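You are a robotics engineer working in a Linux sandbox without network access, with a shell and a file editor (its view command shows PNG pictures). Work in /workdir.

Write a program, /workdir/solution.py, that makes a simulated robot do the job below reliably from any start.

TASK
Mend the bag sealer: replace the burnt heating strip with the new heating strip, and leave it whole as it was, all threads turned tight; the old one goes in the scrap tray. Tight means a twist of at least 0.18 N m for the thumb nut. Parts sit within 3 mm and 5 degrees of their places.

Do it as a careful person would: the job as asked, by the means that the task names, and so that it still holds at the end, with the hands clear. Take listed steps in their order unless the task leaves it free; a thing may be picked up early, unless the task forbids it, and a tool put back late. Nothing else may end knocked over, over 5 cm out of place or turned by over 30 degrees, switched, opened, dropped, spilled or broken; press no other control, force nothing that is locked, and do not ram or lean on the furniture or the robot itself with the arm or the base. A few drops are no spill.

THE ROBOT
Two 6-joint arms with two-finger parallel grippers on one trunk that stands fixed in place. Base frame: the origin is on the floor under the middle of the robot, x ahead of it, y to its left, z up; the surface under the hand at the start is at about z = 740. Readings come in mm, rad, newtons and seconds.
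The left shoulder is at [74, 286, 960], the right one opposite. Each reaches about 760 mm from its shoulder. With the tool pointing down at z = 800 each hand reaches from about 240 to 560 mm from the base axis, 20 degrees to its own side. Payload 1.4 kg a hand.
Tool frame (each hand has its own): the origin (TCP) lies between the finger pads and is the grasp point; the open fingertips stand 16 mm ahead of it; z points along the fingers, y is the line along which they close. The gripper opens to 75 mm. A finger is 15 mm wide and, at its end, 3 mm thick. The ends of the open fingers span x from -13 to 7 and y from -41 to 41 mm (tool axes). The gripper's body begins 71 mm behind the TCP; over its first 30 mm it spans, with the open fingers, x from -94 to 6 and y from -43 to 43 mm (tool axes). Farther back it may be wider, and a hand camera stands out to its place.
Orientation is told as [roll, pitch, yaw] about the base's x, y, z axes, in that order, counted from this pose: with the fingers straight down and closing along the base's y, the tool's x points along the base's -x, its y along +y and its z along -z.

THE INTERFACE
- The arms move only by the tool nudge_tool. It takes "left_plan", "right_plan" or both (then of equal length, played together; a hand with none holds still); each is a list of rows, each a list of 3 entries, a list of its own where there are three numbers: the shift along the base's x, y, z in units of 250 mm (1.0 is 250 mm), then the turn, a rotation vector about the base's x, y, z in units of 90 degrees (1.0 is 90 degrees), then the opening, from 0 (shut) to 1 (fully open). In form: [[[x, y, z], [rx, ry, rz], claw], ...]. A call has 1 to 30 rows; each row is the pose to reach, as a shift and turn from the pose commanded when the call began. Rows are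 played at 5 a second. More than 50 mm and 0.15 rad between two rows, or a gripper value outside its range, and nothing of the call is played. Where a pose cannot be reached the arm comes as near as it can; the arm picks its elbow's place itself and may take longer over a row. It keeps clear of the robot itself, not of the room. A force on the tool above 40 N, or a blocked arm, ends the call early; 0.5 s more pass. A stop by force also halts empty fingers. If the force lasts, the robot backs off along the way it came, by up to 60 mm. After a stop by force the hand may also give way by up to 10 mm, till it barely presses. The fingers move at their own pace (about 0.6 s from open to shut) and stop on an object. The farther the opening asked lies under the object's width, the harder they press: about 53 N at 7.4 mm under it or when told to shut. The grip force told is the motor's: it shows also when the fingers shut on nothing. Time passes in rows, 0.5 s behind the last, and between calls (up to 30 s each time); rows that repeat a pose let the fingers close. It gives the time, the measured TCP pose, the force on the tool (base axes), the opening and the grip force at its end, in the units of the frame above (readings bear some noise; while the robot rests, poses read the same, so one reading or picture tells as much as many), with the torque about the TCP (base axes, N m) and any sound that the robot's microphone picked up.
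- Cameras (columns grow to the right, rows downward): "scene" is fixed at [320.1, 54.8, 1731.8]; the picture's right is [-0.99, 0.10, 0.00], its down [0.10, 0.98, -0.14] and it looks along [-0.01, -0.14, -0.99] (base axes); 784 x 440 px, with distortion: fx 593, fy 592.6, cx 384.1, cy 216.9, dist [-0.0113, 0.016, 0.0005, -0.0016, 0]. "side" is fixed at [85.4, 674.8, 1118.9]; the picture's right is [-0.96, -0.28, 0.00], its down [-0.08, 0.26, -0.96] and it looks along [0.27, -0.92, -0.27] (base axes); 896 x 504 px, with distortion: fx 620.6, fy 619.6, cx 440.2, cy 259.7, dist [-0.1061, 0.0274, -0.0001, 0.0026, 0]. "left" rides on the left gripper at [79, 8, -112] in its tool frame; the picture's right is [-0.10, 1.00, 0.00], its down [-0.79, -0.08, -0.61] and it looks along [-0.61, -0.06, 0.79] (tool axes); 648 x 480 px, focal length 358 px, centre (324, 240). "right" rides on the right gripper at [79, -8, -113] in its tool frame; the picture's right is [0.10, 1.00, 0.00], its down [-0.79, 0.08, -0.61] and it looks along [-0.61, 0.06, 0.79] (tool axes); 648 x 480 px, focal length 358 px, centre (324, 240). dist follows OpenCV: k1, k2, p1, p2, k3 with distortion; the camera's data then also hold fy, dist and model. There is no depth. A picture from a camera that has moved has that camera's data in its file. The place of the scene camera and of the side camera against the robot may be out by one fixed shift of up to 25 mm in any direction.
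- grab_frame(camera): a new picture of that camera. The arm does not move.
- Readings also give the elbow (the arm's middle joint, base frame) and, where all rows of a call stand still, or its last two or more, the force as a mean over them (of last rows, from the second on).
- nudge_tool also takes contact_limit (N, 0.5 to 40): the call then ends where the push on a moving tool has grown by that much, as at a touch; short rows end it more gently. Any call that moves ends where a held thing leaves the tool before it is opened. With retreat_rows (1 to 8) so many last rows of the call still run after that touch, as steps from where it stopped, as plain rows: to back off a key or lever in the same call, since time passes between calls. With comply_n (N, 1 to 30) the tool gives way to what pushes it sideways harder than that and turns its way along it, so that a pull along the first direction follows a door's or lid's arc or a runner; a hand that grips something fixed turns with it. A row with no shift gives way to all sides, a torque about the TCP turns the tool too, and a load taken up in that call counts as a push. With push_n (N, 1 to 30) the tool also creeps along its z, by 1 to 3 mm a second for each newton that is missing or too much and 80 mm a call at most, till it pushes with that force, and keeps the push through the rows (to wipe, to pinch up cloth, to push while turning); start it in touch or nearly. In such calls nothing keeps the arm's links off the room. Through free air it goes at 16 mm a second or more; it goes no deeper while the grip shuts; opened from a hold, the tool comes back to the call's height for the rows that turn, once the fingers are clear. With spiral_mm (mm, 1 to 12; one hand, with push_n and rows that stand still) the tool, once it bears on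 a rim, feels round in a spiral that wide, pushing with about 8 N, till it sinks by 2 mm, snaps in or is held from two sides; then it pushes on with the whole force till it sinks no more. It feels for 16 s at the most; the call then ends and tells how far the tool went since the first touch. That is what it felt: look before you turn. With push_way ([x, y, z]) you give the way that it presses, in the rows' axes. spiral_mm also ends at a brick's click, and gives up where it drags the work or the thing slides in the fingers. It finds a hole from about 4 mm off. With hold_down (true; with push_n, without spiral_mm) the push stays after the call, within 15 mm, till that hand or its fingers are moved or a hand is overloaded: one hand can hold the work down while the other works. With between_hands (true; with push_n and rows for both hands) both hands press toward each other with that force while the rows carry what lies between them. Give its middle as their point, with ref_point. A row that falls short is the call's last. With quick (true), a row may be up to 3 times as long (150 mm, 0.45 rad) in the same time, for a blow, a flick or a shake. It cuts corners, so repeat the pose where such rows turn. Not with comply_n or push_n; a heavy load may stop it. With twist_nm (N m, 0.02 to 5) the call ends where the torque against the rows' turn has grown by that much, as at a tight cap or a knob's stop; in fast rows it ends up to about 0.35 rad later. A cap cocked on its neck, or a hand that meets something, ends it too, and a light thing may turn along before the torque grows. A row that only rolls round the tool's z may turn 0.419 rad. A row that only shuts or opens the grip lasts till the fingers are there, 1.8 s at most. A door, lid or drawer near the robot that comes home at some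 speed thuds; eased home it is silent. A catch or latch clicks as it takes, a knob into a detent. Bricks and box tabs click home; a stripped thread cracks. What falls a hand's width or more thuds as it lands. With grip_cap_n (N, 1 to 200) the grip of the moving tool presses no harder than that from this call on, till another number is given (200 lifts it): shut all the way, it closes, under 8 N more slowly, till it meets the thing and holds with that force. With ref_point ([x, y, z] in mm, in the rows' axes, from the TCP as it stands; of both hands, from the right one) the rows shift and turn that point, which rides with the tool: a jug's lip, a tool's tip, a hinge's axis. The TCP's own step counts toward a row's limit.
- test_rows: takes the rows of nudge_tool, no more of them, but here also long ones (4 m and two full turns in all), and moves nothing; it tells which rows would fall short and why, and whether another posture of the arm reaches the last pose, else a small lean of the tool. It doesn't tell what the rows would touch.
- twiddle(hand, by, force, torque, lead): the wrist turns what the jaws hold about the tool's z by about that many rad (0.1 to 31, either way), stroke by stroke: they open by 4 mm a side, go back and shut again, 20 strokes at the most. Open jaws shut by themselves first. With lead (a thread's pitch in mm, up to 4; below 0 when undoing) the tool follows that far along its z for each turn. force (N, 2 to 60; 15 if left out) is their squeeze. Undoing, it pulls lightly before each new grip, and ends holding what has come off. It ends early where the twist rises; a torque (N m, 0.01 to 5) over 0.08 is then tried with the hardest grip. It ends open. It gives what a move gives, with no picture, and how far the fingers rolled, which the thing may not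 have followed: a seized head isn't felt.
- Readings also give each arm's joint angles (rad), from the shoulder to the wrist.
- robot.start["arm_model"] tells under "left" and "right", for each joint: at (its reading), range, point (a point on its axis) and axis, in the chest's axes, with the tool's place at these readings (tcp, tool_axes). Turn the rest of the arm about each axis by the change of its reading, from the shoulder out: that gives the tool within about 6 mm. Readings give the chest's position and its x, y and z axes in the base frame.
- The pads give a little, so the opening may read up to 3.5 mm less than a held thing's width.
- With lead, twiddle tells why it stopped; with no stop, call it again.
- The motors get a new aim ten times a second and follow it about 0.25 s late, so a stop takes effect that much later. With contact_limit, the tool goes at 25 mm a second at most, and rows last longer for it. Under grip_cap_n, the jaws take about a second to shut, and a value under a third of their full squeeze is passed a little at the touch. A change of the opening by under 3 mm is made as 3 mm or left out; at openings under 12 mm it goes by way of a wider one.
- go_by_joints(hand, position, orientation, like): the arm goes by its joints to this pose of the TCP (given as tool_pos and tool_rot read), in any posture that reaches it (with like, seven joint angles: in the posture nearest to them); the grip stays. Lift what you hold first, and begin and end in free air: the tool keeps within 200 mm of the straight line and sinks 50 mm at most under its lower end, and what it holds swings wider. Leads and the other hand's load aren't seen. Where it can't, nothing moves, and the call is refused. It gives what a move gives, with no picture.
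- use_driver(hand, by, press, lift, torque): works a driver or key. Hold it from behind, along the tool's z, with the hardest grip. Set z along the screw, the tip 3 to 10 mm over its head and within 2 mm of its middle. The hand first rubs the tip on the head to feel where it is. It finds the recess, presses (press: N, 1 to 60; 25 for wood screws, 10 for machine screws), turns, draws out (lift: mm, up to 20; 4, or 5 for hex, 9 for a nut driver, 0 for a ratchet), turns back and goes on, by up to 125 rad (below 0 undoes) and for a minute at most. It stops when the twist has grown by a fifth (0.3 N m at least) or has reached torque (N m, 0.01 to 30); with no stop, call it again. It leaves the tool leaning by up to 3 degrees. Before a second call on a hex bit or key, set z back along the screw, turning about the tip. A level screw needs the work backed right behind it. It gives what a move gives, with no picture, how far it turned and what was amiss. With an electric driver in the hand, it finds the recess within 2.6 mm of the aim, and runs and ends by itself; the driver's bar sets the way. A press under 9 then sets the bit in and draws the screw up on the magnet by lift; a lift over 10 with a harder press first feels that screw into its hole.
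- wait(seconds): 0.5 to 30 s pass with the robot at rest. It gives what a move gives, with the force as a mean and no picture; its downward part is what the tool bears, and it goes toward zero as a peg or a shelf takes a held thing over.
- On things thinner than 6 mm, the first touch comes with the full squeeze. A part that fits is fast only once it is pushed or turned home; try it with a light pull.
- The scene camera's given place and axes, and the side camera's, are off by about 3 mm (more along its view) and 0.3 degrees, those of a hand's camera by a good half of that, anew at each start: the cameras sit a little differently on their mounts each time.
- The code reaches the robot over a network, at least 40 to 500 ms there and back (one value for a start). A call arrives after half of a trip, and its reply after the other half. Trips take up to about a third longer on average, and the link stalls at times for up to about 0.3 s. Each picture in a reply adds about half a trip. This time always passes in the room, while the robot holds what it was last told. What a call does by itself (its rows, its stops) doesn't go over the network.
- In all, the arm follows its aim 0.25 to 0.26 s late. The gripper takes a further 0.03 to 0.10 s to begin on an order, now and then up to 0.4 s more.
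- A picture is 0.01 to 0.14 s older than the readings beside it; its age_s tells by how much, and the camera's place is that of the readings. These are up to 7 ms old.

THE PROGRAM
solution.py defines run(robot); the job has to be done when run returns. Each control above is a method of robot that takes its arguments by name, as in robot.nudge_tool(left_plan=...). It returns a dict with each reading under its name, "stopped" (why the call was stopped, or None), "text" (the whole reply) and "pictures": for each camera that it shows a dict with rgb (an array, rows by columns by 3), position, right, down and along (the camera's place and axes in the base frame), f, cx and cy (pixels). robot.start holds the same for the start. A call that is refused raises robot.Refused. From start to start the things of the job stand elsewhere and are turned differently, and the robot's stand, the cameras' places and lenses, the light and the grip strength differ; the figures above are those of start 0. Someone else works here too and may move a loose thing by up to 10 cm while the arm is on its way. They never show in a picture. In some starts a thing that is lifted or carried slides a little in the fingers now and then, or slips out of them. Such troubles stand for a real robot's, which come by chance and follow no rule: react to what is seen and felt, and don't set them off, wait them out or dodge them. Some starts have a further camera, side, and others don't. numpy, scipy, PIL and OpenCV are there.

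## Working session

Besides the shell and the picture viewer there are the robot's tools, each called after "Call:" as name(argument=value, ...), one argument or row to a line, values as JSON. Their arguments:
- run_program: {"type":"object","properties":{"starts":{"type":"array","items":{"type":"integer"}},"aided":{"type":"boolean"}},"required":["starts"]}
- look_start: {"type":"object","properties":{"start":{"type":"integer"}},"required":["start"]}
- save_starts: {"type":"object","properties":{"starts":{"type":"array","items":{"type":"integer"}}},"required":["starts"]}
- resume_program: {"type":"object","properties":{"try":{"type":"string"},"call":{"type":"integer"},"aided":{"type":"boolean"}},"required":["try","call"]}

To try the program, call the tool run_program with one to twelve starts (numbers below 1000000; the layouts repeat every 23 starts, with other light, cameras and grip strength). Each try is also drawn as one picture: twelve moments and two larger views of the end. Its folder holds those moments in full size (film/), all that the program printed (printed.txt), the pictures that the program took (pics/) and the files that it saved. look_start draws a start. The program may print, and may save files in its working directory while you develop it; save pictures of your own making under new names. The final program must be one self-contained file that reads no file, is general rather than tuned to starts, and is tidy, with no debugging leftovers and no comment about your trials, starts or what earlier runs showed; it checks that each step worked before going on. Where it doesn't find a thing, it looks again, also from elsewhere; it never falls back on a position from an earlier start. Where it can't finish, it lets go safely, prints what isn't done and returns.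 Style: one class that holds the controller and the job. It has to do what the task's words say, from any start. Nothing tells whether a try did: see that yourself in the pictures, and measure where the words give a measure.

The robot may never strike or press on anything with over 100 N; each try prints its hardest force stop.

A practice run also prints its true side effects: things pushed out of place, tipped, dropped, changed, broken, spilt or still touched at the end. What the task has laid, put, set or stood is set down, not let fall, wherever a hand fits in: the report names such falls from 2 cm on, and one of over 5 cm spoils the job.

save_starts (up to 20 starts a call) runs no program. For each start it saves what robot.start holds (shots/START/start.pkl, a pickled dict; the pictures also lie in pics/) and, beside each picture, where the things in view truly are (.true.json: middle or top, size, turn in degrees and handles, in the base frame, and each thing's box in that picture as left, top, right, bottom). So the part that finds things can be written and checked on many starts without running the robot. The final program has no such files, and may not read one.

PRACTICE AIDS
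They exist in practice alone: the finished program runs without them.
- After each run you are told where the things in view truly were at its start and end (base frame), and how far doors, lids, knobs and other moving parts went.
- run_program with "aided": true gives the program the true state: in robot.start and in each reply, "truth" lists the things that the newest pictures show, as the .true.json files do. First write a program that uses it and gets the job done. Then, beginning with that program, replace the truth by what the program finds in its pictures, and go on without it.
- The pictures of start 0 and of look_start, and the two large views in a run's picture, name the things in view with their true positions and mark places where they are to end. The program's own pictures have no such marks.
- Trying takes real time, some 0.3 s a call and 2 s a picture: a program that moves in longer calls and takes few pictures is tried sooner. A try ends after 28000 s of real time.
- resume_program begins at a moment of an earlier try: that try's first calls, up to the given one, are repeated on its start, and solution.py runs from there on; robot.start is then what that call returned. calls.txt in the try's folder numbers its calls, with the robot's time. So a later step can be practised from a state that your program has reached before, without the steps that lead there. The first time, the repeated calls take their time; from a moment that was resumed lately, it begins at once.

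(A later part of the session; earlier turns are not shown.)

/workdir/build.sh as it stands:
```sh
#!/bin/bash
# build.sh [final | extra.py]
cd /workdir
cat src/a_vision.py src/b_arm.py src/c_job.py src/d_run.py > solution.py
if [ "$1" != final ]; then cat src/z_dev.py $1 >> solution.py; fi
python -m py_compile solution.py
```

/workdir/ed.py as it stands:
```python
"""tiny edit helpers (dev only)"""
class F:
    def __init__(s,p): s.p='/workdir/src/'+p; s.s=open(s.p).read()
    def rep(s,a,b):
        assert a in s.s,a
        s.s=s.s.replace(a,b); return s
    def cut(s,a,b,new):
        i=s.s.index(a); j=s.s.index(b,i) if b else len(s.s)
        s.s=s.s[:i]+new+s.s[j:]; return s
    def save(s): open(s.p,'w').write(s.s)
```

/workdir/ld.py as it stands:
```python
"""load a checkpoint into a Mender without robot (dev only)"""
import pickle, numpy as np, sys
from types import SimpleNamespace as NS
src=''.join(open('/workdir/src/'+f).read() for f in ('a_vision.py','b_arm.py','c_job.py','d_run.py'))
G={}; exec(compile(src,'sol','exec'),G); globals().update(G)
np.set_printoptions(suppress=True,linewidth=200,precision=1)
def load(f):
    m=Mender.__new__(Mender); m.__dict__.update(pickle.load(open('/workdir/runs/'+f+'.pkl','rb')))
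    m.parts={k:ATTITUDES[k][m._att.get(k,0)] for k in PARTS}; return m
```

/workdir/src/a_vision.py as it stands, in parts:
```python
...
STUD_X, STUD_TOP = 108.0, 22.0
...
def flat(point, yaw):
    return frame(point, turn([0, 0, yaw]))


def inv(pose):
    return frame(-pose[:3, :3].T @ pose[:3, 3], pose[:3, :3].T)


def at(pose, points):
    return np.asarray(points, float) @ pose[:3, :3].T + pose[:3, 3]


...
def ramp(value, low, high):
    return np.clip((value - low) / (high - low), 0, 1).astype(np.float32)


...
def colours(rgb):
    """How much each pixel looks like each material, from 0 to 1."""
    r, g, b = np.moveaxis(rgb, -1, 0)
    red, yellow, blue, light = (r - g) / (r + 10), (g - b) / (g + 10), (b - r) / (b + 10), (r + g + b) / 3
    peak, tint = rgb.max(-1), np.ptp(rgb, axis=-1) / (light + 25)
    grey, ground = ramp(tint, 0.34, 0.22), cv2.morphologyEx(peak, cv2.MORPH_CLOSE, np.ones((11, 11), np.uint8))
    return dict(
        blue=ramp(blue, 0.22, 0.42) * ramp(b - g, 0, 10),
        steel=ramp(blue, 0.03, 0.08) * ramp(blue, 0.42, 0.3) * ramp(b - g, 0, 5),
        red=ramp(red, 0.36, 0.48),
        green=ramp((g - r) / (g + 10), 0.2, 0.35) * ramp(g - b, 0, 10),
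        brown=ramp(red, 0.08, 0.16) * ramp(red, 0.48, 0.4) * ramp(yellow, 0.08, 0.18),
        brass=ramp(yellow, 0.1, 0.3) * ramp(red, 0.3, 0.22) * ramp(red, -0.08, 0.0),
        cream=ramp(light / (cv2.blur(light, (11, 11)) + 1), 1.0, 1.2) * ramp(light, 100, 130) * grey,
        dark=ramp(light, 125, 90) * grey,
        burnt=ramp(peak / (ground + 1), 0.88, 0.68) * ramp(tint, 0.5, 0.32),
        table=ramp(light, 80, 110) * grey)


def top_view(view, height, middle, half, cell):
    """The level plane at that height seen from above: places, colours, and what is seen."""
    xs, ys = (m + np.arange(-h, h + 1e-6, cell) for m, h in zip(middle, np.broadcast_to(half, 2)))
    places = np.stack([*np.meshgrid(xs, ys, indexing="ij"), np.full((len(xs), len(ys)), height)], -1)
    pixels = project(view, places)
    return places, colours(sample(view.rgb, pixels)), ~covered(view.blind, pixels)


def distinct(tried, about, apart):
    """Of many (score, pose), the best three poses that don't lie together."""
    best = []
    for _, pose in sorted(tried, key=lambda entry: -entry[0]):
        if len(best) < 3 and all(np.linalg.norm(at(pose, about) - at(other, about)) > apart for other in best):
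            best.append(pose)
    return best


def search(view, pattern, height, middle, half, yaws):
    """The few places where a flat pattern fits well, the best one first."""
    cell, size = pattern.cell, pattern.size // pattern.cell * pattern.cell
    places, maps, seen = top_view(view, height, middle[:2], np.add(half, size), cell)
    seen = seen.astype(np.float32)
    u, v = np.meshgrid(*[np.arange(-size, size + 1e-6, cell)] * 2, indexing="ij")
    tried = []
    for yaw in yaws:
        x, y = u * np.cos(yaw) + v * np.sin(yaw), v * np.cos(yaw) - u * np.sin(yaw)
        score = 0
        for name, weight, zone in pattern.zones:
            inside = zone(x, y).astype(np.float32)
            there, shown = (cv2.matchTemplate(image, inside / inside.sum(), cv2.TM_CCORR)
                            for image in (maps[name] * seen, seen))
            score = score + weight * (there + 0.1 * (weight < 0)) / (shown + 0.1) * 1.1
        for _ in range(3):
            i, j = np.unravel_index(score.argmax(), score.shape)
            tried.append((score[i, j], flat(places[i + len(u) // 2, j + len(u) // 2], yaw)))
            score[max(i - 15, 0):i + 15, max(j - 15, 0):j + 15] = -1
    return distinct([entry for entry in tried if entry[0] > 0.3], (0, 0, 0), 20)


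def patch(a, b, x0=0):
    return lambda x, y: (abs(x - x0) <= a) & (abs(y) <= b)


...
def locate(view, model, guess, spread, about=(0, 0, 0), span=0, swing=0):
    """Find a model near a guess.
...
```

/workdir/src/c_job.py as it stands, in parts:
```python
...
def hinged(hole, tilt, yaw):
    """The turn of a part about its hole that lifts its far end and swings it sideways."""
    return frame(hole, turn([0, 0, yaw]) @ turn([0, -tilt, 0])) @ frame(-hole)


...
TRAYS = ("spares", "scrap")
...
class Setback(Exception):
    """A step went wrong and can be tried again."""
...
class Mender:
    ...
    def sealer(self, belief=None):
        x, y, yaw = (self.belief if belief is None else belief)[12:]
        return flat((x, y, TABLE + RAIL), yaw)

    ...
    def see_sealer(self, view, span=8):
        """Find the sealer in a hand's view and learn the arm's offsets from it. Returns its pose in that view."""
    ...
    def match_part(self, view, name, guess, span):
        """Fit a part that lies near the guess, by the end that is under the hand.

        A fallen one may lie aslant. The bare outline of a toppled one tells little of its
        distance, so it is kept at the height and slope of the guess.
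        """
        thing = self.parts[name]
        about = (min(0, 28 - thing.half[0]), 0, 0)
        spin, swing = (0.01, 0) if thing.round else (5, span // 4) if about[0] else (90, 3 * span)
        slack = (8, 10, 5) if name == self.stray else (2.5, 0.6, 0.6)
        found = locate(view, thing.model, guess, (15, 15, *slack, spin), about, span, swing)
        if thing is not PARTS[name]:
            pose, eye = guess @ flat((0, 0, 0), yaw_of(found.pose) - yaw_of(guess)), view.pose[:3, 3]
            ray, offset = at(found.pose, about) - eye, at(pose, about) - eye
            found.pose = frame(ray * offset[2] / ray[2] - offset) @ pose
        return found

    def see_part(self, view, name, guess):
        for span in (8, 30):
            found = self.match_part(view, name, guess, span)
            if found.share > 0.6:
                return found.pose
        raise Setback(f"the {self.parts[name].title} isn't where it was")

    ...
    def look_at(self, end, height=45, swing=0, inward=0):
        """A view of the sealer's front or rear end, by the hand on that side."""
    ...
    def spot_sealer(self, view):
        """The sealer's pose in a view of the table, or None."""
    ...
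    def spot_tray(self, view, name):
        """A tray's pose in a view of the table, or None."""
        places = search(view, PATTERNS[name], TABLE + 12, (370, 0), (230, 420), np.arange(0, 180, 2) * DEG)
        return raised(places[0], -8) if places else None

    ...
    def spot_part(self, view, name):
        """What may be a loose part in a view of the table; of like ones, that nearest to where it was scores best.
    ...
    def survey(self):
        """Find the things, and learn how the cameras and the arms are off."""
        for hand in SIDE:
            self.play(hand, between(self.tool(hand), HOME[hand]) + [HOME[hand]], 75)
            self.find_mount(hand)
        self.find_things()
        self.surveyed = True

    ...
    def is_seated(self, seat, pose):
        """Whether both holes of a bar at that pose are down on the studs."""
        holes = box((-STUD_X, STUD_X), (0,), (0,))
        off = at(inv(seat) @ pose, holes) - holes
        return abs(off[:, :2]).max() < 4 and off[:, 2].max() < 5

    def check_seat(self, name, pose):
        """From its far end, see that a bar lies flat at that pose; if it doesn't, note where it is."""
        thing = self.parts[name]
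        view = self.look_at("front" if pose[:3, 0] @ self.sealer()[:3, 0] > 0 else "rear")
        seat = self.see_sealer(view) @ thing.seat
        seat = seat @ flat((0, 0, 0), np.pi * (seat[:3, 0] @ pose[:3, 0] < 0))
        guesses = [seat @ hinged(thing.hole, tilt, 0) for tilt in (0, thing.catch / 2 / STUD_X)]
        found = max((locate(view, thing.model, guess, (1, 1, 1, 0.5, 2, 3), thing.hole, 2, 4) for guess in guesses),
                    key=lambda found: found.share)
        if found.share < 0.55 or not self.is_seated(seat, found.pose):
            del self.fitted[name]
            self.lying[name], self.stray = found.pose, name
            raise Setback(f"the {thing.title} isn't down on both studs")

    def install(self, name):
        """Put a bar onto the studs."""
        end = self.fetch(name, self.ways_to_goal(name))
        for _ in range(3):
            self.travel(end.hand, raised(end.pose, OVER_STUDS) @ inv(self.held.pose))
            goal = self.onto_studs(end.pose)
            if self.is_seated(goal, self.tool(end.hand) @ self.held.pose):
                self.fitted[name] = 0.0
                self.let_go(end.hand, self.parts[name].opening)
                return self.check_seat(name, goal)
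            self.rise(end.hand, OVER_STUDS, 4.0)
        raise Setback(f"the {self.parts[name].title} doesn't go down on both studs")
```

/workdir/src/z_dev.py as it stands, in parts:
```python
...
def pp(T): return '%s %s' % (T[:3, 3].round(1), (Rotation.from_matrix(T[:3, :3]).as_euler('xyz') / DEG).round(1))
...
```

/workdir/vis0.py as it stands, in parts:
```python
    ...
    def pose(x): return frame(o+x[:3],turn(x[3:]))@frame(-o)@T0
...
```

View /workdir/v/m9.png

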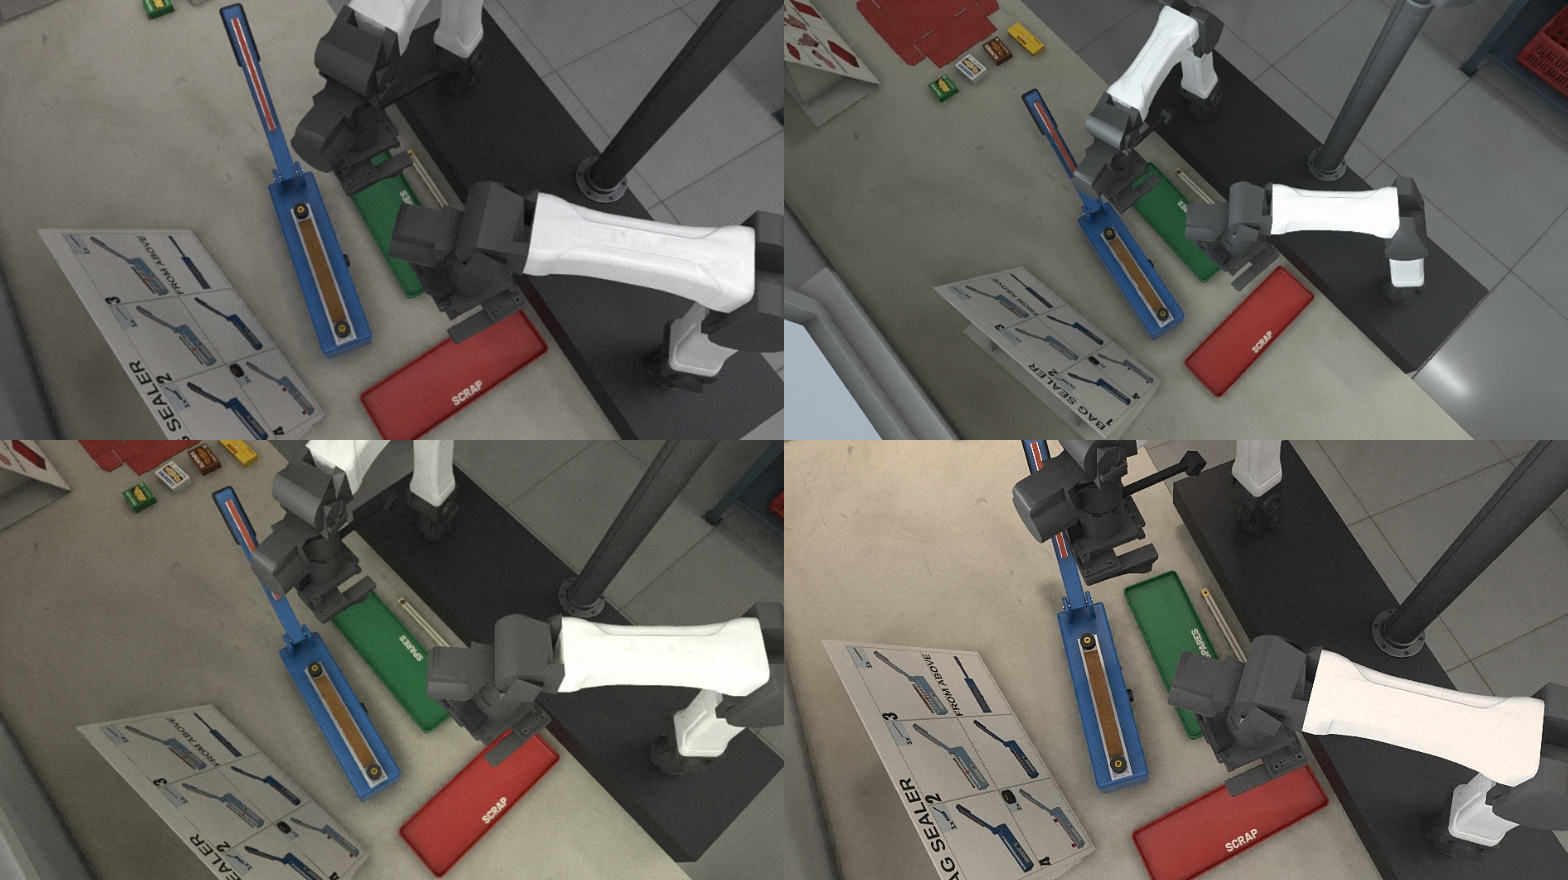

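```bash
cd /workdir; cat > fix6.py <<'E'
from ed import F
F('a_vision.py').rep('''    grey, ground = ramp(tint, 0.34, 0.22), cv2.morphologyEx(peak, cv2.MORPH_CLOSE, np.ones((11, 11), np.uint8))
''','''    grey, window = ramp(tint, 0.34, 0.22), np.ones((11, 11), np.uint8)
    ridge = light / (cv2.morphologyEx(light, cv2.MORPH_OPEN, window) + 1)
    groove = peak / (cv2.morphologyEx(peak, cv2.MORPH_CLOSE, window) + 1)
    bright = ramp(light / (cv2.blur(light, window.shape) + 1), 1.0, 1.2) * ramp(light, 100, 130)
''').rep('''        cream=ramp(light / (cv2.blur(light, (11, 11)) + 1), 1.0, 1.2) * ramp(light, 100, 130) * grey,
''','''        cream=bright * ramp(ridge, 1.03, 1.15) * grey,
''').rep("ramp(peak / (ground + 1), 0.88, 0.68)","ramp(groove, 0.88, 0.68)").save()
F('c_job.py').cut('''        thing = self.parts[name]
        view = self.look_at("front" if pose''','''    def install(self''','''        thing = self.parts[name]
        for swing in (0, 30):
            view = self.look_at("front" if pose[:3, 0] @ self.sealer()[:3, 0] > 0 else "rear", swing=swing)
            seat = self.see_sealer(view) @ thing.seat
            seat = seat @ flat((0, 0, 0), np.pi * (seat[:3, 0] @ pose[:3, 0] < 0))
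            guesses = [seat @ hinged(thing.hole, tilt, 0) for tilt in (0, thing.catch / 2 / STUD_X)]
            found = max((locate(view, thing.model, guess, (1, 1, 1, 0.5, 2, 3), thing.hole, 2, 4) for guess in guesses),
                        key=lambda found: found.share)
            if found.share > 0.55 and self.is_seated(seat, found.pose):
                return
            if found.share > 0.8:
                break
        del self.fitted[name]
        self.lying[name], self.stray = found.pose, name
        raise Setback(f"the {thing.title} isn't down on both studs")

''').rep('''"""From its far end, see that a bar lies flat at that pose; if it doesn't, note where it is."""''',
'''"""From its far end, see that a bar lies flat at that pose, in doubt from a second side too."""''').save()
E
python fix6.py; awk 'length>120' src/[a-d]*.py; grep -nE "> (park|fetch|approach|install) cover|spot (left|right)" -A1 runs/058_start128/log.txt | cut -c1-160 | head -30
cat > /tmp/extra.py <<'E'
def _TODO(m):
    m.survey(); print(_n[0], 'calls', pp(m.lying['new']))
E
./build.sh /tmp/extra.py
```

```text
28:  31.9 #20    spot right [ 375. -125.  751.] [ 0.   0.  99.6] cpu 0.64
29-  31.9 #20 > way_to_park front
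30:  31.9 #20    spot left [300.  40. 754.] [  0.    0.  -47.3] cpu 0.14
31-  31.9 #20 > approach front
--
89: 174.4 #68    spot right [ 375. -125.  751.] [ 0.   0.  99.5] cpu 0.62
90- 174.4 #68 > way_to_park rear
91: 174.4 #68    spot right [ 360. -305.  754.] [ 0.  0. -1.] cpu 0.24
92- 174.4 #68 > approach rear
--
148: 322.5 #118 > park cover
149- 322.5 #118 > way_to_park cover
150: 322.5 #118    spot right [ 375. -125.  751.] [ 0.   0.  99.5] cpu 0.59
151: 322.5 #118 > approach cover
152- 328.4 #119   nudge r n22 d[132.  155.5  77.6] r[-12.2  11.3 100. ]  -> [487.0, -149.1, 865.5] F[1.0, -0.6, 0.8] M[-0.02, 0.01, -0.01] w31.6 0N 
--
296: 445.5 #193 > install cover
297: 445.5 #193 > fetch cover
298: 445.5 #193 > approach cover
299- 449.6 #194   nudge l n14 d[-225.1  370.1   85.4] r[ 1.4 15.5 57.2]  -> [228.7, 397.8, 990.6] F[0.4, 0.2, -0.2] M[0.0, 0.02, -0.02] w74.5 0N 
```

Call:
run_program(
  starts=[124,23009,23055,23101,23239,23331,23423,23446],
)

```text
start 124: the program ran to its end; ended at 53 s after 27 calls; force stops 0; side effects: none; picture: runs/061_start124/film.png
truly, at the start (base frame, mm): bag sealer middle [434.0, -133.0, 803.0], turned -99.0 degrees; new heating strip middle [178.0, -143.0, 744.0], turned 90.0 degrees; strip cover middle [443.0, -106.0, 823.0], turned -99.0 degrees; thumb nut middle [460.0, 0.0, 836.0], turned -99.0 degrees; thumb nut middle [425.0, -213.0, 836.0], turned -99.0 degrees; scrap tray top [326.0, 144.0, 744.0], turned -178.0 degrees; sealer arm middle [394.0, -405.0, 958.0], turned to 140.0 degrees (shut 0.0, open 140.0); spares tray middle [271.0, -161.0, 748.0], turned -92.0 degrees; scrap tray middle [326.0, 144.0, 748.0], turned -178.0 degrees; bag sealer leaflet middle [676.0, -97.0, 873.0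], turned -81.0 degrees
truly, at the end (base frame, mm): bag sealer middle [434.0, -133.0, 803.0], turned -99.0 degrees; new heating strip middle [178.0, -143.0, 744.0], turned 90.0 degrees; strip cover middle [443.0, -106.0, 823.0], turned -99.0 degrees; thumb nut middle [460.0, 0.0, 836.0], turned -99.0 degrees; thumb nut middle [425.0, -213.0, 836.0], turned -99.0 degrees; scrap tray top [326.0, 144.0, 744.0], turned -178.0 degrees; sealer arm middle [394.0, -405.0, 958.0], turned to 140.0 degrees (shut 0.0, open 140.0); scrap tray middle [326.0, 144.0, 748.0], turned -178.0 degrees; spares tray middle [271.0, -161.0, 748.0], turned -92.0 degrees; bag sealer leaflet middle [676.0, -97.0, 873.0], turned -81.0 degrees
truly, parts that move: sealer arm turns from 0 (shut) to 140 (open) degrees: 140 at the start, 140 to 140 on the way, 140 at the end
27 calls [ 180.3 -129.3  749.1] [-0.   0.  90.9]
cpu 21

start 23009: the program ran to its end; ended at 33 s after 20 calls; force stops 0; side effects: none; picture: runs/061_start23009/film.png
truly, at the start (base frame, mm): bag sealer middle [434.0, -133.0, 803.0], turned -99.0 degrees; new heating strip middle [178.0, -143.0, 744.0], turned 90.0 degrees; strip cover middle [443.0, -106.0, 823.0], turned -99.0 degrees; thumb nut middle [460.0, 0.0, 836.0], turned -99.0 degrees; thumb nut middle [425.0, -213.0, 836.0], turned -99.0 degrees; scrap tray top [326.0, 144.0, 744.0], turned -178.0 degrees; sealer arm middle [394.0, -405.0, 958.0], turned to 140.0 degrees (shut 0.0, open 140.0); spares tray middle [271.0, -161.0, 748.0], turned -92.0 degrees; scrap tray middle [326.0, 144.0, 748.0], turned -178.0 degrees; bag sealer leaflet middle [676.0, -97.0, 873.0], turned -81.0 degrees
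truly, at the end (base frame, mm): bag sealer middle [434.0, -133.0, 803.0], turned -99.0 degrees; new heating strip middle [178.0, -143.0, 744.0], turned 90.0 degrees; strip cover middle [443.0, -106.0, 823.0], turned -99.0 degrees; thumb nut middle [460.0, 0.0, 836.0], turned -99.0 degrees; thumb nut middle [425.0, -213.0, 836.0], turned -99.0 degrees; scrap tray top [326.0, 144.0, 744.0], turned -178.0 degrees; sealer arm middle [394.0, -405.0, 958.0], turned to 140.0 degrees (shut 0.0, open 140.0); spares tray middle [271.0, -161.0, 748.0], turned -92.0 degrees; scrap tray middle [326.0, 144.0, 748.0], turned -178.0 degrees
truly, parts that move: sealer arm turns from 0 (shut) to 140 (open) degrees: 140 at the start, 140 to 140 on the way, 140 at the end
20 calls [ 178.7 -141.4  749. ] [ 0.  -0.  90.8]
cpu 11

start 23055: the program ran to its end; ended at 29 s after 20 calls; force stops 0; side effects: none; picture: runs/061_start23055/film.png
truly, at the start (base frame, mm): bag sealer middle [434.0, -133.0, 803.0], turned -99.0 degrees; new heating strip middle [178.0, -143.0, 744.0], turned 90.0 degrees; strip cover middle [443.0, -106.0, 823.0], turned -99.0 degrees; thumb nut middle [460.0, 0.0, 836.0], turned -99.0 degrees; thumb nut middle [425.0, -213.0, 836.0], turned -99.0 degrees; scrap tray top [326.0, 144.0, 744.0], turned -178.0 degrees; sealer arm middle [394.0, -405.0, 958.0], turned to 140.0 degrees (shut 0.0, open 140.0); spares tray middle [271.0, -161.0, 748.0], turned -92.0 degrees; scrap tray middle [326.0, 144.0, 748.0], turned -178.0 degrees; bag sealer leaflet middle [676.0, -97.0, 873.0], turned -81.0 degrees
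truly, at the end (base frame, mm): bag sealer middle [434.0, -133.0, 803.0], turned -99.0 degrees; new heating strip middle [178.0, -143.0, 744.0], turned 90.0 degrees; strip cover middle [443.0, -106.0, 823.0], turned -99.0 degrees; thumb nut middle [460.0, 0.0, 836.0], turned -99.0 degrees; thumb nut middle [425.0, -213.0, 836.0], turned -99.0 degrees; scrap tray top [326.0, 144.0, 744.0], turned -178.0 degrees; sealer arm middle [394.0, -405.0, 958.0], turned to 140.0 degrees (shut 0.0, open 140.0); spares tray middle [271.0, -161.0, 748.0], turned -92.0 degrees; scrap tray middle [326.0, 144.0, 748.0], turned -178.0 degrees
truly, parts that move: sealer arm turns from 0 (shut) to 140 (open) degrees: 140 at the start, 140 to 140 on the way, 140 at the end
20 calls [ 180.5 -142.1  749. ] [ 0.  -0.  90.7]
cpu 11

start 23101: the program ran to its end; ended at 32 s after 20 calls; force stops 0; side effects: none; picture: runs/061_start23101/film.png
truly, at the start (base frame, mm): bag sealer middle [434.0, -133.0, 803.0], turned -99.0 degrees; new heating strip middle [178.0, -143.0, 744.0], turned 90.0 degrees; strip cover middle [443.0, -106.0, 823.0], turned -99.0 degrees; thumb nut middle [460.0, 0.0, 836.0], turned -99.0 degrees; thumb nut middle [425.0, -213.0, 836.0], turned -99.0 degrees; scrap tray top [326.0, 144.0, 744.0], turned -178.0 degrees; sealer arm middle [394.0, -405.0, 958.0], turned to 140.0 degrees (shut 0.0, open 140.0); spares tray middle [271.0, -161.0, 748.0], turned -92.0 degrees; scrap tray middle [326.0, 144.0, 748.0], turned -178.0 degrees; bag sealer leaflet middle [676.0, -97.0, 873.0], turned -81.0 degrees
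truly, at the end (base frame, mm): bag sealer middle [434.0, -133.0, 803.0], turned -99.0 degrees; new heating strip middle [178.0, -143.0, 744.0], turned 90.0 degrees; strip cover middle [443.0, -106.0, 823.0], turned -99.0 degrees; thumb nut middle [460.0, 0.0, 836.0], turned -99.0 degrees; thumb nut middle [425.0, -213.0, 836.0], turned -99.0 degrees; scrap tray top [326.0, 144.0, 744.0], turned -178.0 degrees; sealer arm middle [394.0, -405.0, 958.0], turned to 140.0 degrees (shut 0.0, open 140.0); spares tray middle [271.0, -161.0, 748.0], turned -92.0 degrees; scrap tray middle [326.0, 144.0, 748.0], turned -178.0 degrees
truly, parts that move: sealer arm turns from 0 (shut) to 140 (open) degrees: 140 at the start, 140 to 140 on the way, 140 at the end
20 calls [ 179.2 -141.7  749. ] [ 0.  -0.  90.7]
cpu 11

start 23239: the program ran to its end; ended at 31 s after 20 calls; force stops 0; side effects: none; picture: runs/061_start23239/film.png
truly, at the start (base frame, mm): bag sealer middle [434.0, -133.0, 803.0], turned -99.0 degrees; new heating strip middle [178.0, -143.0, 744.0], turned 90.0 degrees; strip cover middle [443.0, -106.0, 823.0], turned -99.0 degrees; thumb nut middle [460.0, 0.0, 836.0], turned -99.0 degrees; thumb nut middle [425.0, -213.0, 836.0], turned -99.0 degrees; scrap tray top [326.0, 144.0, 744.0], turned -178.0 degrees; spares tray middle [271.0, -161.0, 748.0], turned -92.0 degrees; sealer arm middle [394.0, -405.0, 958.0], turned to 140.0 degrees (shut 0.0, open 140.0); scrap tray middle [326.0, 144.0, 748.0], turned -178.0 degrees; bag sealer leaflet middle [676.0, -97.0, 873.0], turned -81.0 degrees
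truly, at the end (base frame, mm): bag sealer middle [434.0, -133.0, 803.0], turned -99.0 degrees; new heating strip middle [178.0, -143.0, 744.0], turned 90.0 degrees; strip cover middle [443.0, -106.0, 823.0], turned -99.0 degrees; thumb nut middle [460.0, 0.0, 836.0], turned -99.0 degrees; thumb nut middle [425.0, -213.0, 836.0], turned -99.0 degrees; scrap tray top [326.0, 144.0, 744.0], turned -178.0 degrees; sealer arm middle [394.0, -405.0, 958.0], turned to 140.0 degrees (shut 0.0, open 140.0); spares tray middle [271.0, -161.0, 748.0], turned -92.0 degrees; scrap tray middle [326.0, 144.0, 748.0], turned -178.0 degrees
truly, parts that move: sealer arm turns from 0 (shut) to 140 (open) degrees: 140 at the start, 140 to 140 on the way, 140 at the end
20 calls [ 182.  -139.8  748.9] [ 0.  -0.  90.3]
cpu 11

start 23331: the program ran to its end; ended at 37 s after 20 calls; force stops 0; side effects: none; picture: runs/061_start23331/film.png
truly, at the start (base frame, mm): bag sealer middle [434.0, -133.0, 803.0], turned -99.0 degrees; new heating strip middle [178.0, -143.0, 744.0], turned 90.0 degrees; strip cover middle [443.0, -106.0, 823.0], turned -99.0 degrees; thumb nut middle [460.0, 0.0, 836.0], turned -99.0 degrees; thumb nut middle [425.0, -213.0, 836.0], turned -99.0 degrees; scrap tray top [326.0, 144.0, 744.0], turned -178.0 degrees; sealer arm middle [394.0, -405.0, 958.0], turned to 140.0 degrees (shut 0.0, open 140.0); spares tray middle [271.0, -161.0, 748.0], turned -92.0 degrees; scrap tray middle [326.0, 144.0, 748.0], turned -178.0 degrees; bag sealer leaflet middle [676.0, -97.0, 873.0], turned -81.0 degrees
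truly, at the end (base frame, mm): bag sealer middle [434.0, -133.0, 803.0], turned -99.0 degrees; new heating strip middle [178.0, -143.0, 744.0], turned 90.0 degrees; strip cover middle [443.0, -106.0, 823.0], turned -99.0 degrees; thumb nut middle [460.0, 0.0, 836.0], turned -99.0 degrees; thumb nut middle [425.0, -213.0, 836.0], turned -99.0 degrees; scrap tray top [326.0, 144.0, 744.0], turned -178.0 degrees; sealer arm middle [394.0, -405.0, 958.0], turned to 140.0 degrees (shut 0.0, open 140.0); spares tray middle [271.0, -161.0, 748.0], turned -92.0 degrees; scrap tray middle [326.0, 144.0, 748.0], turned -178.0 degrees
truly, parts that move: sealer arm turns from 0 (shut) to 140 (open) degrees: 140 at the start, 140 to 140 on the way, 140 at the end
20 calls [ 179.2 -140.3  749. ] [ 0.  -0.  90.5]
cpu 11

start 23423: the program ran to its end; ended at 34 s after 20 calls; force stops 0; side effects: none; picture: runs/061_start23423/film.png
truly, at the start (base frame, mm): bag sealer middle [434.0, -133.0, 803.0], turned -99.0 degrees; new heating strip middle [178.0, -143.0, 744.0], turned 90.0 degrees; strip cover middle [443.0, -106.0, 823.0], turned -99.0 degrees; thumb nut middle [460.0, 0.0, 836.0], turned -99.0 degrees; thumb nut middle [425.0, -213.0, 836.0], turned -99.0 degrees; scrap tray top [326.0, 144.0, 744.0], turned -178.0 degrees; sealer arm middle [394.0, -405.0, 958.0], turned to 140.0 degrees (shut 0.0, open 140.0); scrap tray middle [326.0, 144.0, 748.0], turned -178.0 degrees; spares tray middle [271.0, -161.0, 748.0], turned -92.0 degrees; bag sealer leaflet middle [676.0, -97.0, 873.0], turned -81.0 degrees
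truly, at the end (base frame, mm): bag sealer middle [434.0, -133.0, 803.0], turned -99.0 degrees; new heating strip middle [178.0, -143.0, 744.0], turned 90.0 degrees; strip cover middle [443.0, -106.0, 823.0], turned -99.0 degrees; thumb nut middle [460.0, 0.0, 836.0], turned -99.0 degrees; thumb nut middle [425.0, -213.0, 836.0], turned -99.0 degrees; scrap tray top [326.0, 144.0, 744.0], turned -178.0 degrees; sealer arm middle [394.0, -405.0, 958.0], turned to 140.0 degrees (shut 0.0, open 140.0); spares tray middle [271.0, -161.0, 748.0], turned -92.0 degrees; scrap tray middle [326.0, 144.0, 748.0], turned -178.0 degrees
truly, parts that move: sealer arm turns from 0 (shut) to 140 (open) degrees: 140 at the start, 140 to 140 on the way, 140 at the end
20 calls [ 178.  -141.7  749. ] [ 0.  -0.  90.7]
cpu 11

start 23446: the program ran to its end; ended at 53 s after 27 calls; force stops 0; side effects: none; picture: runs/061_start23446/film.png
truly, at the start (base frame, mm): bag sealer middle [434.0, -133.0, 803.0], turned -99.0 degrees; new heating strip middle [179.0, -143.0, 744.0], turned 90.0 degrees; strip cover middle [443.0, -106.0, 823.0], turned -99.0 degrees; thumb nut middle [460.0, 1.0, 836.0], turned -99.0 degrees; thumb nut middle [426.0, -213.0, 836.0], turned -99.0 degrees; scrap tray top [326.0, 144.0, 744.0], turned -178.0 degrees; sealer arm middle [394.0, -404.0, 958.0], turned to 140.0 degrees (shut 0.0, open 140.0); spares tray middle [271.0, -161.0, 748.0], turned -92.0 degrees; scrap tray middle [326.0, 144.0, 748.0], turned -178.0 degrees; bag sealer leaflet middle [676.0, -96.0, 873.0], turned -81.0 degrees
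truly, at the end (base frame, mm): bag sealer middle [434.0, -133.0, 803.0], turned -99.0 degrees; new heating strip middle [179.0, -143.0, 744.0], turned 90.0 degrees; strip cover middle [443.0, -106.0, 823.0], turned -99.0 degrees; thumb nut middle [460.0, 1.0, 836.0], turned -99.0 degrees; thumb nut middle [426.0, -213.0, 836.0], turned -99.0 degrees; scrap tray top [326.0, 144.0, 744.0], turned -178.0 degrees; sealer arm middle [394.0, -404.0, 958.0], turned to 140.0 degrees (shut 0.0, open 140.0); scrap tray middle [326.0, 144.0, 748.0], turned -178.0 degrees; spares tray middle [271.0, -161.0, 748.0], turned -92.0 degrees; bag sealer leaflet middle [676.0, -96.0, 873.0], turned -81.0 degrees
truly, parts that move: sealer arm turns from 0 (shut) to 140 (open) degrees: 140 at the start, 140 to 140 on the way, 140 at the end
27 calls [ 180.2 -140.8  749.2] [ 0.   0.  90.7]
cpu 21
```

```bash
cd /workdir; ./build.sh final; for s in 124 23446 23239; do echo $s; grep -E "new_strip" runs/061_start$s/log.txt | sed -E 's/ +/ /g; s/sd \[.*//' | cut -c1-130 | head -20; done; grep -n -E "> (park|fetch|approach|install|check_seat) cover" -A4 runs/058_start128/log.txt | grep nudge | cut -c1-160
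```

```text
124
 33.1 #20 locate 9 new_strip_model span 6 share 0.13 vis 1.0 chg [ 0. -0.1 -0. 0. -0. 0.3] 
 33.1 #20 locate 10 new_strip_model span 6 share 0.13 vis 1.0 chg [ 0.05 0.09 0. 0. 0. -1.7 ] 
 33.1 #20 locate 11 new_strip_model span 6 share 0.13 vis 1.0 chg [-0.01 -0.29 -0. 0. 0. -1.7 ] 
 33.1 #20 locate 12 new_strip_model span 6 share 0.0 vis 0.06 chg [0. 0. 0. 0. 0. 0.] 
 33.1 #20 locate 13 new_strip_model span 6 share 0.54 vis 0.58 chg [-4.45 -0.02 -0.11 0. -0. -1.13] 
 33.1 #20 locate 14 new_strip_model span 6 share 0.45 vis 0.56 chg [-2.5 3.47 -0.08 0. 0. -3.13] 
 33.1 #20 locate 15 new_strip_model span 6 share 0.14 vis 1.0 chg [-0.9 0.51 -0. 0. 0. 0.97] 
 33.1 #21 locate 16 new_strip_model span 6 share 0.13 vis 1.0 chg [ 0. -0.09 0. 0. -0. 0.3 ] 
 33.1 #21 locate 17 new_strip_model span 6 share 0.14 vis 1.0 chg [ 0.24 0.09 0. 0. 0. -1.7 ] 
 33.1 #21 locate 18 new_strip_model span 6 share 0.13 vis 1.0 chg [-0.01 -0.3 -0. 0. 0. -1.7 ] 
 52.4 #27 locate 19 new_strip_model span 6 share 0.59 vis 1.0 chg [ 0.69 1.69 -0.16 -0.01 -0.01 -1.08] 
 52.4 #27 locate 20 new_strip_model span 6 share 0.21 vis 0.66 chg [ 1.15 -0.1 -0.01 -0. -0. -3.13] 
 52.4 #27 locate 21 new_strip_model span 6 share 0.68 vis 0.89 chg [-6.76 -0.1 0.13 -0. 0.04 -1.07] 
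23446
 32.7 #20 locate 9 new_strip_model span 6 share 0.13 vis 1.0 chg [ 0.01 2.43 0.01 0. -0. 0.19] 
 32.7 #20 locate 10 new_strip_model span 6 share 0.42 vis 1.0 chg [ 2.14 0.91 0.03 0.01 -0. 0.56] 
 32.7 #20 locate 11 new_strip_model span 6 share 0.15 vis 1.0 chg [-1.19 2.4 0.01 0. 0. -1.76] 
 32.7 #20 locate 12 new_strip_model span 6 share 0.15 vis 1.0 chg [-2.32 0.06 -0.02 0. 0. 0.92] 
 32.7 #20 locate 13 new_strip_model span 6 share 0.44 vis 0.64 chg [ 2.49 2.28 -0.07 0. 0. -3.26] 
 32.7 #20 locate 14 new_strip_model span 6 share 0.13 vis 1.0 chg [-0.03 0.63 -0. -0. 0. 2.9 ] 
 32.7 #21 locate 15 new_strip_model span 6 share 0.13 vis 1.0 chg [ 0.5 2.42 0.01 0. -0. 0.17] 
 32.7 #21 locate 16 new_strip_model span 6 share 0.44 vis 1.0 chg [-0.62 0.86 0.04 0.01 0. 0.52] 
 32.7 #21 locate 17 new_strip_model span 6 share 0.13 vis 1.0 chg [ 0.07 2.32 0.01 0. 0. -1.88] 
 52.7 #27 locate 18 new_strip_model span 6 share 0.83 vis 0.99 chg [-0.83 -0.18 0.21 0. 0.03 0.7 ] 
 52.7 #27 locate 19 new_strip_model span 6 share 0.09 vis 0.68 chg [ 1.23 -1.52 0. -0. 0. 1.67] 
 52.7 #27 locate 20 new_strip_model span 6 share 0.05 vis 0.69 chg [ 1.18 -3.77 -0. -0. -0. -0.06] 
23239
 30.5 #20 locate 9 new_strip_model span 6 share 0.83 vis 1.0 chg [ 0.24 0.5 -0.05 0.01 -0.02 0.34] 
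 30.5 #20 locate 10 new_strip_model span 6 share 0.14 vis 1.0 chg [-6.47 -6.02 0.01 -0. -0. -3. ] 
 30.5 #20 locate 11 new_strip_model span 6 share 0.4 vis 1.0 chg [-1.18 0.24 0.04 0.01 -0. 0.31] 
152- 328.4 #119   nudge r n22 d[132.  155.5  77.6] r[-12.2  11.3 100. ]  -> [487.0, -149.1, 865.5] F[1.0, -0.6, 0.8] M[-0.02, 0.01, -0.01] w31.6 0N 
153- 329.3 #120   nudge r n1 d[-1.2 -0.1 -2.4] r[-0.3 -0.   0.3]  -> [485.7, -149.4, 862.3] F[-1.2, -1.8, -1.2] M[0.04, 0.01, -0.01] w31.6 0N 
155- 330.9 #122   nudge r n2 d[  1.3   0.2 -10.9] r[0.  0.2 0. ]  -> [486.9, -149.0, 852.1] F[0.9, 0.3, -0.3] M[-0.02, 0.05, 0.0] w31.6 0N 
299- 449.6 #194   nudge l n14 d[-225.1  370.1   85.4] r[ 1.4 15.5 57.2]  -> [228.7, 397.8, 990.6] F[0.4, 0.2, -0.2] M[0.0, 0.02, -0.02] w74.5 0N 
300- 452.7 #195   nudge r n12 d[ 121.9  283.9 -204.5] r[ -0.5   0.2 -80.7]  -> [356.3, -56.7, 787.5] F[0.2, 0.1, -0.5] M[0.01, -0.01, 0.02] w37.7 0N 
302- 454.4 #197   nudge r n3 d[  0.2   4.3 -14.1] r[0.1 0.1 0.3]  -> [357.3, -52.5, 774.8] F[-0.1, -0.5, -0.2] M[-0.05, 0.02, -0.04] w37.7 0N 
345- 495.2 #219   nudge r n15 d[-251.4 -190.6  127.1] r[  -0.1    0.6 -100. ]  -> [237.4, -339.0, 991.6] F[0.0, -0.1, -0.1] M[-0.03, 0.02, 0.01] w32.3 0N 
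346- 498.7 #220   nudge l n14 d[ 224.5 -370.   -85.5] r[ -1.4 -15.2 -57.3]  -> [452.9, 28.5, 905.5] F[-0.5, -0.2, -0.4] M[0.02, 0.03, 0.05] w74.5 0N 
```

```bash
cd /workdir; cat > t35.py <<'E'
"""share of the true match in stored overviews, for variants of search()"""
import glob, sys, time, ld
from ld import *
G=ld.G
def distinct2(tried, about, apart, count=3):
    best = []
    for _, pose in sorted(tried, key=lambda entry: -entry[0]):
        if len(best) < count and all(np.linalg.norm((at(inv(other) @ pose, about) - about) / apart) > 1 for other in best):
            best.append(pose)
    return best
def make(ax, count):
  def search(view, pattern, height, middle, half, yaws):
    cell, size = pattern.cell, pattern.size // pattern.cell * pattern.cell
    places, maps, seen = top_view(view, height, middle[:2], np.add(half, size), cell)
    seen = seen.astype(np.float32)
    u, v = np.meshgrid(*[np.arange(-size, size + 1e-6, cell)] * 2, indexing="ij")
    tried = []
    for yaw in yaws:
        x, y = u * np.cos(yaw) + v * np.sin(yaw), v * np.cos(yaw) - u * np.sin(yaw)
        score = 0
        for name, weight, zone in pattern.zones:
            inside = zone(x, y).astype(np.float32)
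            there, shown = (cv2.matchTemplate(image, inside / inside.sum(), cv2.TM_CCORR) for image in (maps[name] * seen, seen))
            score = score + weight * (there + 0.1 * (weight < 0)) / (shown + 0.1) * 1.1
        peaks = np.argwhere((score > 0.3) & (score == cv2.dilate(score, np.ones((5, 5), np.uint8))))
        tried += [(score[i, j], flat(places[i + len(u) // 2, j + len(u) // 2], yaw)) for i, j in peaks[:200]]
    return distinct2(tried, np.zeros(3), (max(20,ax*pattern.size), 10 if pattern.size>90 else 20, 1), count)
  return search
s0=G['search']
files=sorted(glob.glob('runs/061_*/ck*.pkl'))+[f for d in sorted(glob.glob('runs/058_*')) for f in glob.glob(d+'/ck*.pkl') if load(f[5:-4]).surveyed and len(load(f[5:-4]).fitted)==4 and 'old' in load(f[5:-4]).fitted and not load(f[5:-4]).held][:]
files+= [sorted(glob.glob(d+'/ck*.pkl'),key=lambda f:int(f.split('ck')[-1][:-4]))[-1] for d in []]
for name in sys.argv[1:]:
    G['search']=s0 if name=='old' else make(*eval(name)); out=[]; t0=time.time()
    for f in files:
        m=load(f[5:-4]); m.buried=False; true=m.lying.pop('new'); row=[]
        for view in m.overviews[:3:2]:
            ms=m.spot_part(view,'new')
            row.append(max([x.score-0.3+0.12*np.log(10) for x in ms if np.linalg.norm(x.pose[:2,3]-true[:2,3])<20],default=0))
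        out.append(row)
    out=np.array(out); print(name,round(time.time()-t0)); print((out.T*100).round().astype(int),flush=True)
E
(python t35.py old "0.15,3" "0.15,5" > x1.txt 2>&1 &) ; python t35.py "0.5,3" "0.5,4" "0.8,4"; sleep 5; cat x1.txt
```

```text
0.5,3 67
[[96 68 93 72 83 93 73 92 95  0 76 76 78 61 77 76 74 69 74 69 78]
 [54 58  0 58 75 59  0 58 56  0 73 89 70 74 83 75 64 67 85 80 72]]
0.5,4 69
[[96 68 93 72 83 93 73 92 95  0 76 76 78 61 77 76 74 69 74 69 78]
 [54 58  0 58 75 59  0 58 56  0 73 89 70 74 83 75 64 67 85 80 72]]
0.8,4 68
[[96 68 93 72 83 93 73 92 95  0 76 76 78 61 77 76 74 69 74 69 78]
 [54 58  0 58 75 59  0  0  0  0 73 89 70 74 83 75 64 67 85 80 72]]
old 68
[[ 0 68 93 72 83 93 73  0  0  0 76 76 78 61 77 76 74 69 74 69 78]
 [54 58  0 58 75 59  0  0 56  0 73 89 70 74 83 75 64 67 85 80 72]]
0.15,3 68
[[96 68 93 72 83 93 73 92 95  0 76 76 78 61 77 76 74 69 74 69 78]
 [54 58  0 58 75 59  0 58 56  0 73 89 70 74 83 75 64 67 85 80 72]]
```

```bash
cd /workdir; cat > fix7.py <<'E'
from ed import F
F('a_vision.py').cut('''        for _ in range(3):
            i, j = np.unravel_index''','''def patch(''','''        peaks = (score > 0.3) & (score == cv2.dilate(score, np.ones((5, 5), np.uint8)))
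        tried += [(score[i, j], flat(places[i + len(u) // 2, j + len(u) // 2], yaw))
                  for i, j in np.argwhere(peaks)[np.argsort(-score[peaks])[:20]]]
    return distinct(tried, np.zeros(3), (20, 10, 1))


''').cut('''    """Of many (score, pose), the best three''','''def search(''','''    """Of many (score, pose), the best three poses that lie so far apart along their own axes."""
    best = []
    for _, pose in sorted(tried, key=lambda entry: -entry[0]):
        steps = ((at(inv(other) @ pose, about) - about) / apart for other in best)
        if len(best) < 3 and all(np.linalg.norm(step) > 1 for step in steps):
            best.append(pose)
    return best


''').save()
E
python fix7.py; cat > t36.py <<'E'
"""all lying things re-found in the stored overviews of regroup/survey checkpoints: new search against src_bak9's"""
import glob, sys, time, re, ld
from ld import *
G=ld.G; O={}; exec(open('src_bak9/a_vision.py').read(),O)
new={k:G[k] for k in ('search','colours')}
files=[]
for log in sorted(glob.glob('runs/05[5-8]_*/log.txt')+glob.glob('runs/061*/log.txt')):
    ns=sorted({int(x) for x in re.findall(r'CHECKPOINT (?:regroup|survey) (\d+)',open(log).read())})
    files+=[log[5:-7]+'ck%d'%n for n in ns[:5]]
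name=sys.argv[1]
if name=='old': G['search']=O['search']
t0=time.time(); res={}
for f in files:
    try: m=load(f)
    except Exception: continue
    if not m.surveyed: continue
    view=m.overviews[0]
    s=m.spot_sealer(view); res.setdefault('sealer',[]).append(int(s is not None and np.linalg.norm((s-m.sealer())[:2,3])<10))
    for k in list(m.lying):
        true=m.lying.pop(k)
        if k in TRAYS: p=m.spot_tray(view,k); r=int(p is not None and np.linalg.norm((p-true)[:2,3])<10)
        else: r=int(100*max([x.score-0.3+0.12*np.log(10+np.linalg.norm((x.pose-m.last.get(k,x.pose))[:2,3])) for x in m.spot_part(view,k) if np.linalg.norm(x.pose[:2,3]-true[:2,3])<20],default=0))
        m.lying[k]=true; res.setdefault(k,[]).append(r)
print(name,round(time.time()-t0))
for k,v in res.items(): print(k,*v)
E
(python t36.py old > x1.txt 2>&1 &) ; python t36.py new; sleep 15; cat x1.txt
```

```text
new 218
sealer 1 1 1 1 1 1 1 1 1 1 1 1 1 1 1 1 1 1 1 1 1 1 1 1 1 1 1 1 1 1 1 1 1
spares 1 1 1 1 1 1 1 1 1 1 1 1 1 1 1 1 1 1 1 1 1 1 1 1 1 1 1 1 1 1 1 1 1
scrap 1 1 1 1 1 1 1 1 1 1 1 1 1 1 1 1 1 1 1 1 1 1 1 1 1 1 1 1 1 1 1 1 1
cover 94 93 94 94 91 93 93 94 94 94 94 90
front 88 86 87 86 86 89 86 90 90 90 88 90
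new 70 69 73 70 71 72 72 94 75 57 62 61 64 76 78 60 77 76 73 68 73 68 78 95 68 93 72 83 92 73 91
rear 76 79 80 80 81 80 84 75 76 82 79 81 88
old 0 0 0 0 76 91 91 91 92 91
old 217
sealer 1 1 1 1 1 1 1 1 1 1 1 1 1 1 1 1 1 1 1 1 1 1 1 1 1 1 1 1 1 1 1 1 1
spares 1 1 1 1 1 1 1 1 1 1 1 1 1 1 1 1 1 1 1 1 1 1 1 1 1 1 1 1 1 1 1 1 1
scrap 1 1 1 1 1 1 1 1 1 1 1 1 1 1 1 1 1 1 1 1 1 1 1 1 1 1 1 1 1 1 1 1 1
cover 94 93 94 94 91 93 93 94 94 94 94 90
front 88 86 87 86 86 89 86 90 90 90 88 90
new 70 71 73 69 74 72 72 0 76 57 62 61 64 76 78 60 77 76 73 68 73 68 78 0 65 93 71 83 92 73 93
rear 76 79 80 80 81 80 84 75 76 82 79 81 88
old 29 0 0 0 76 61 90 91 92 91
```

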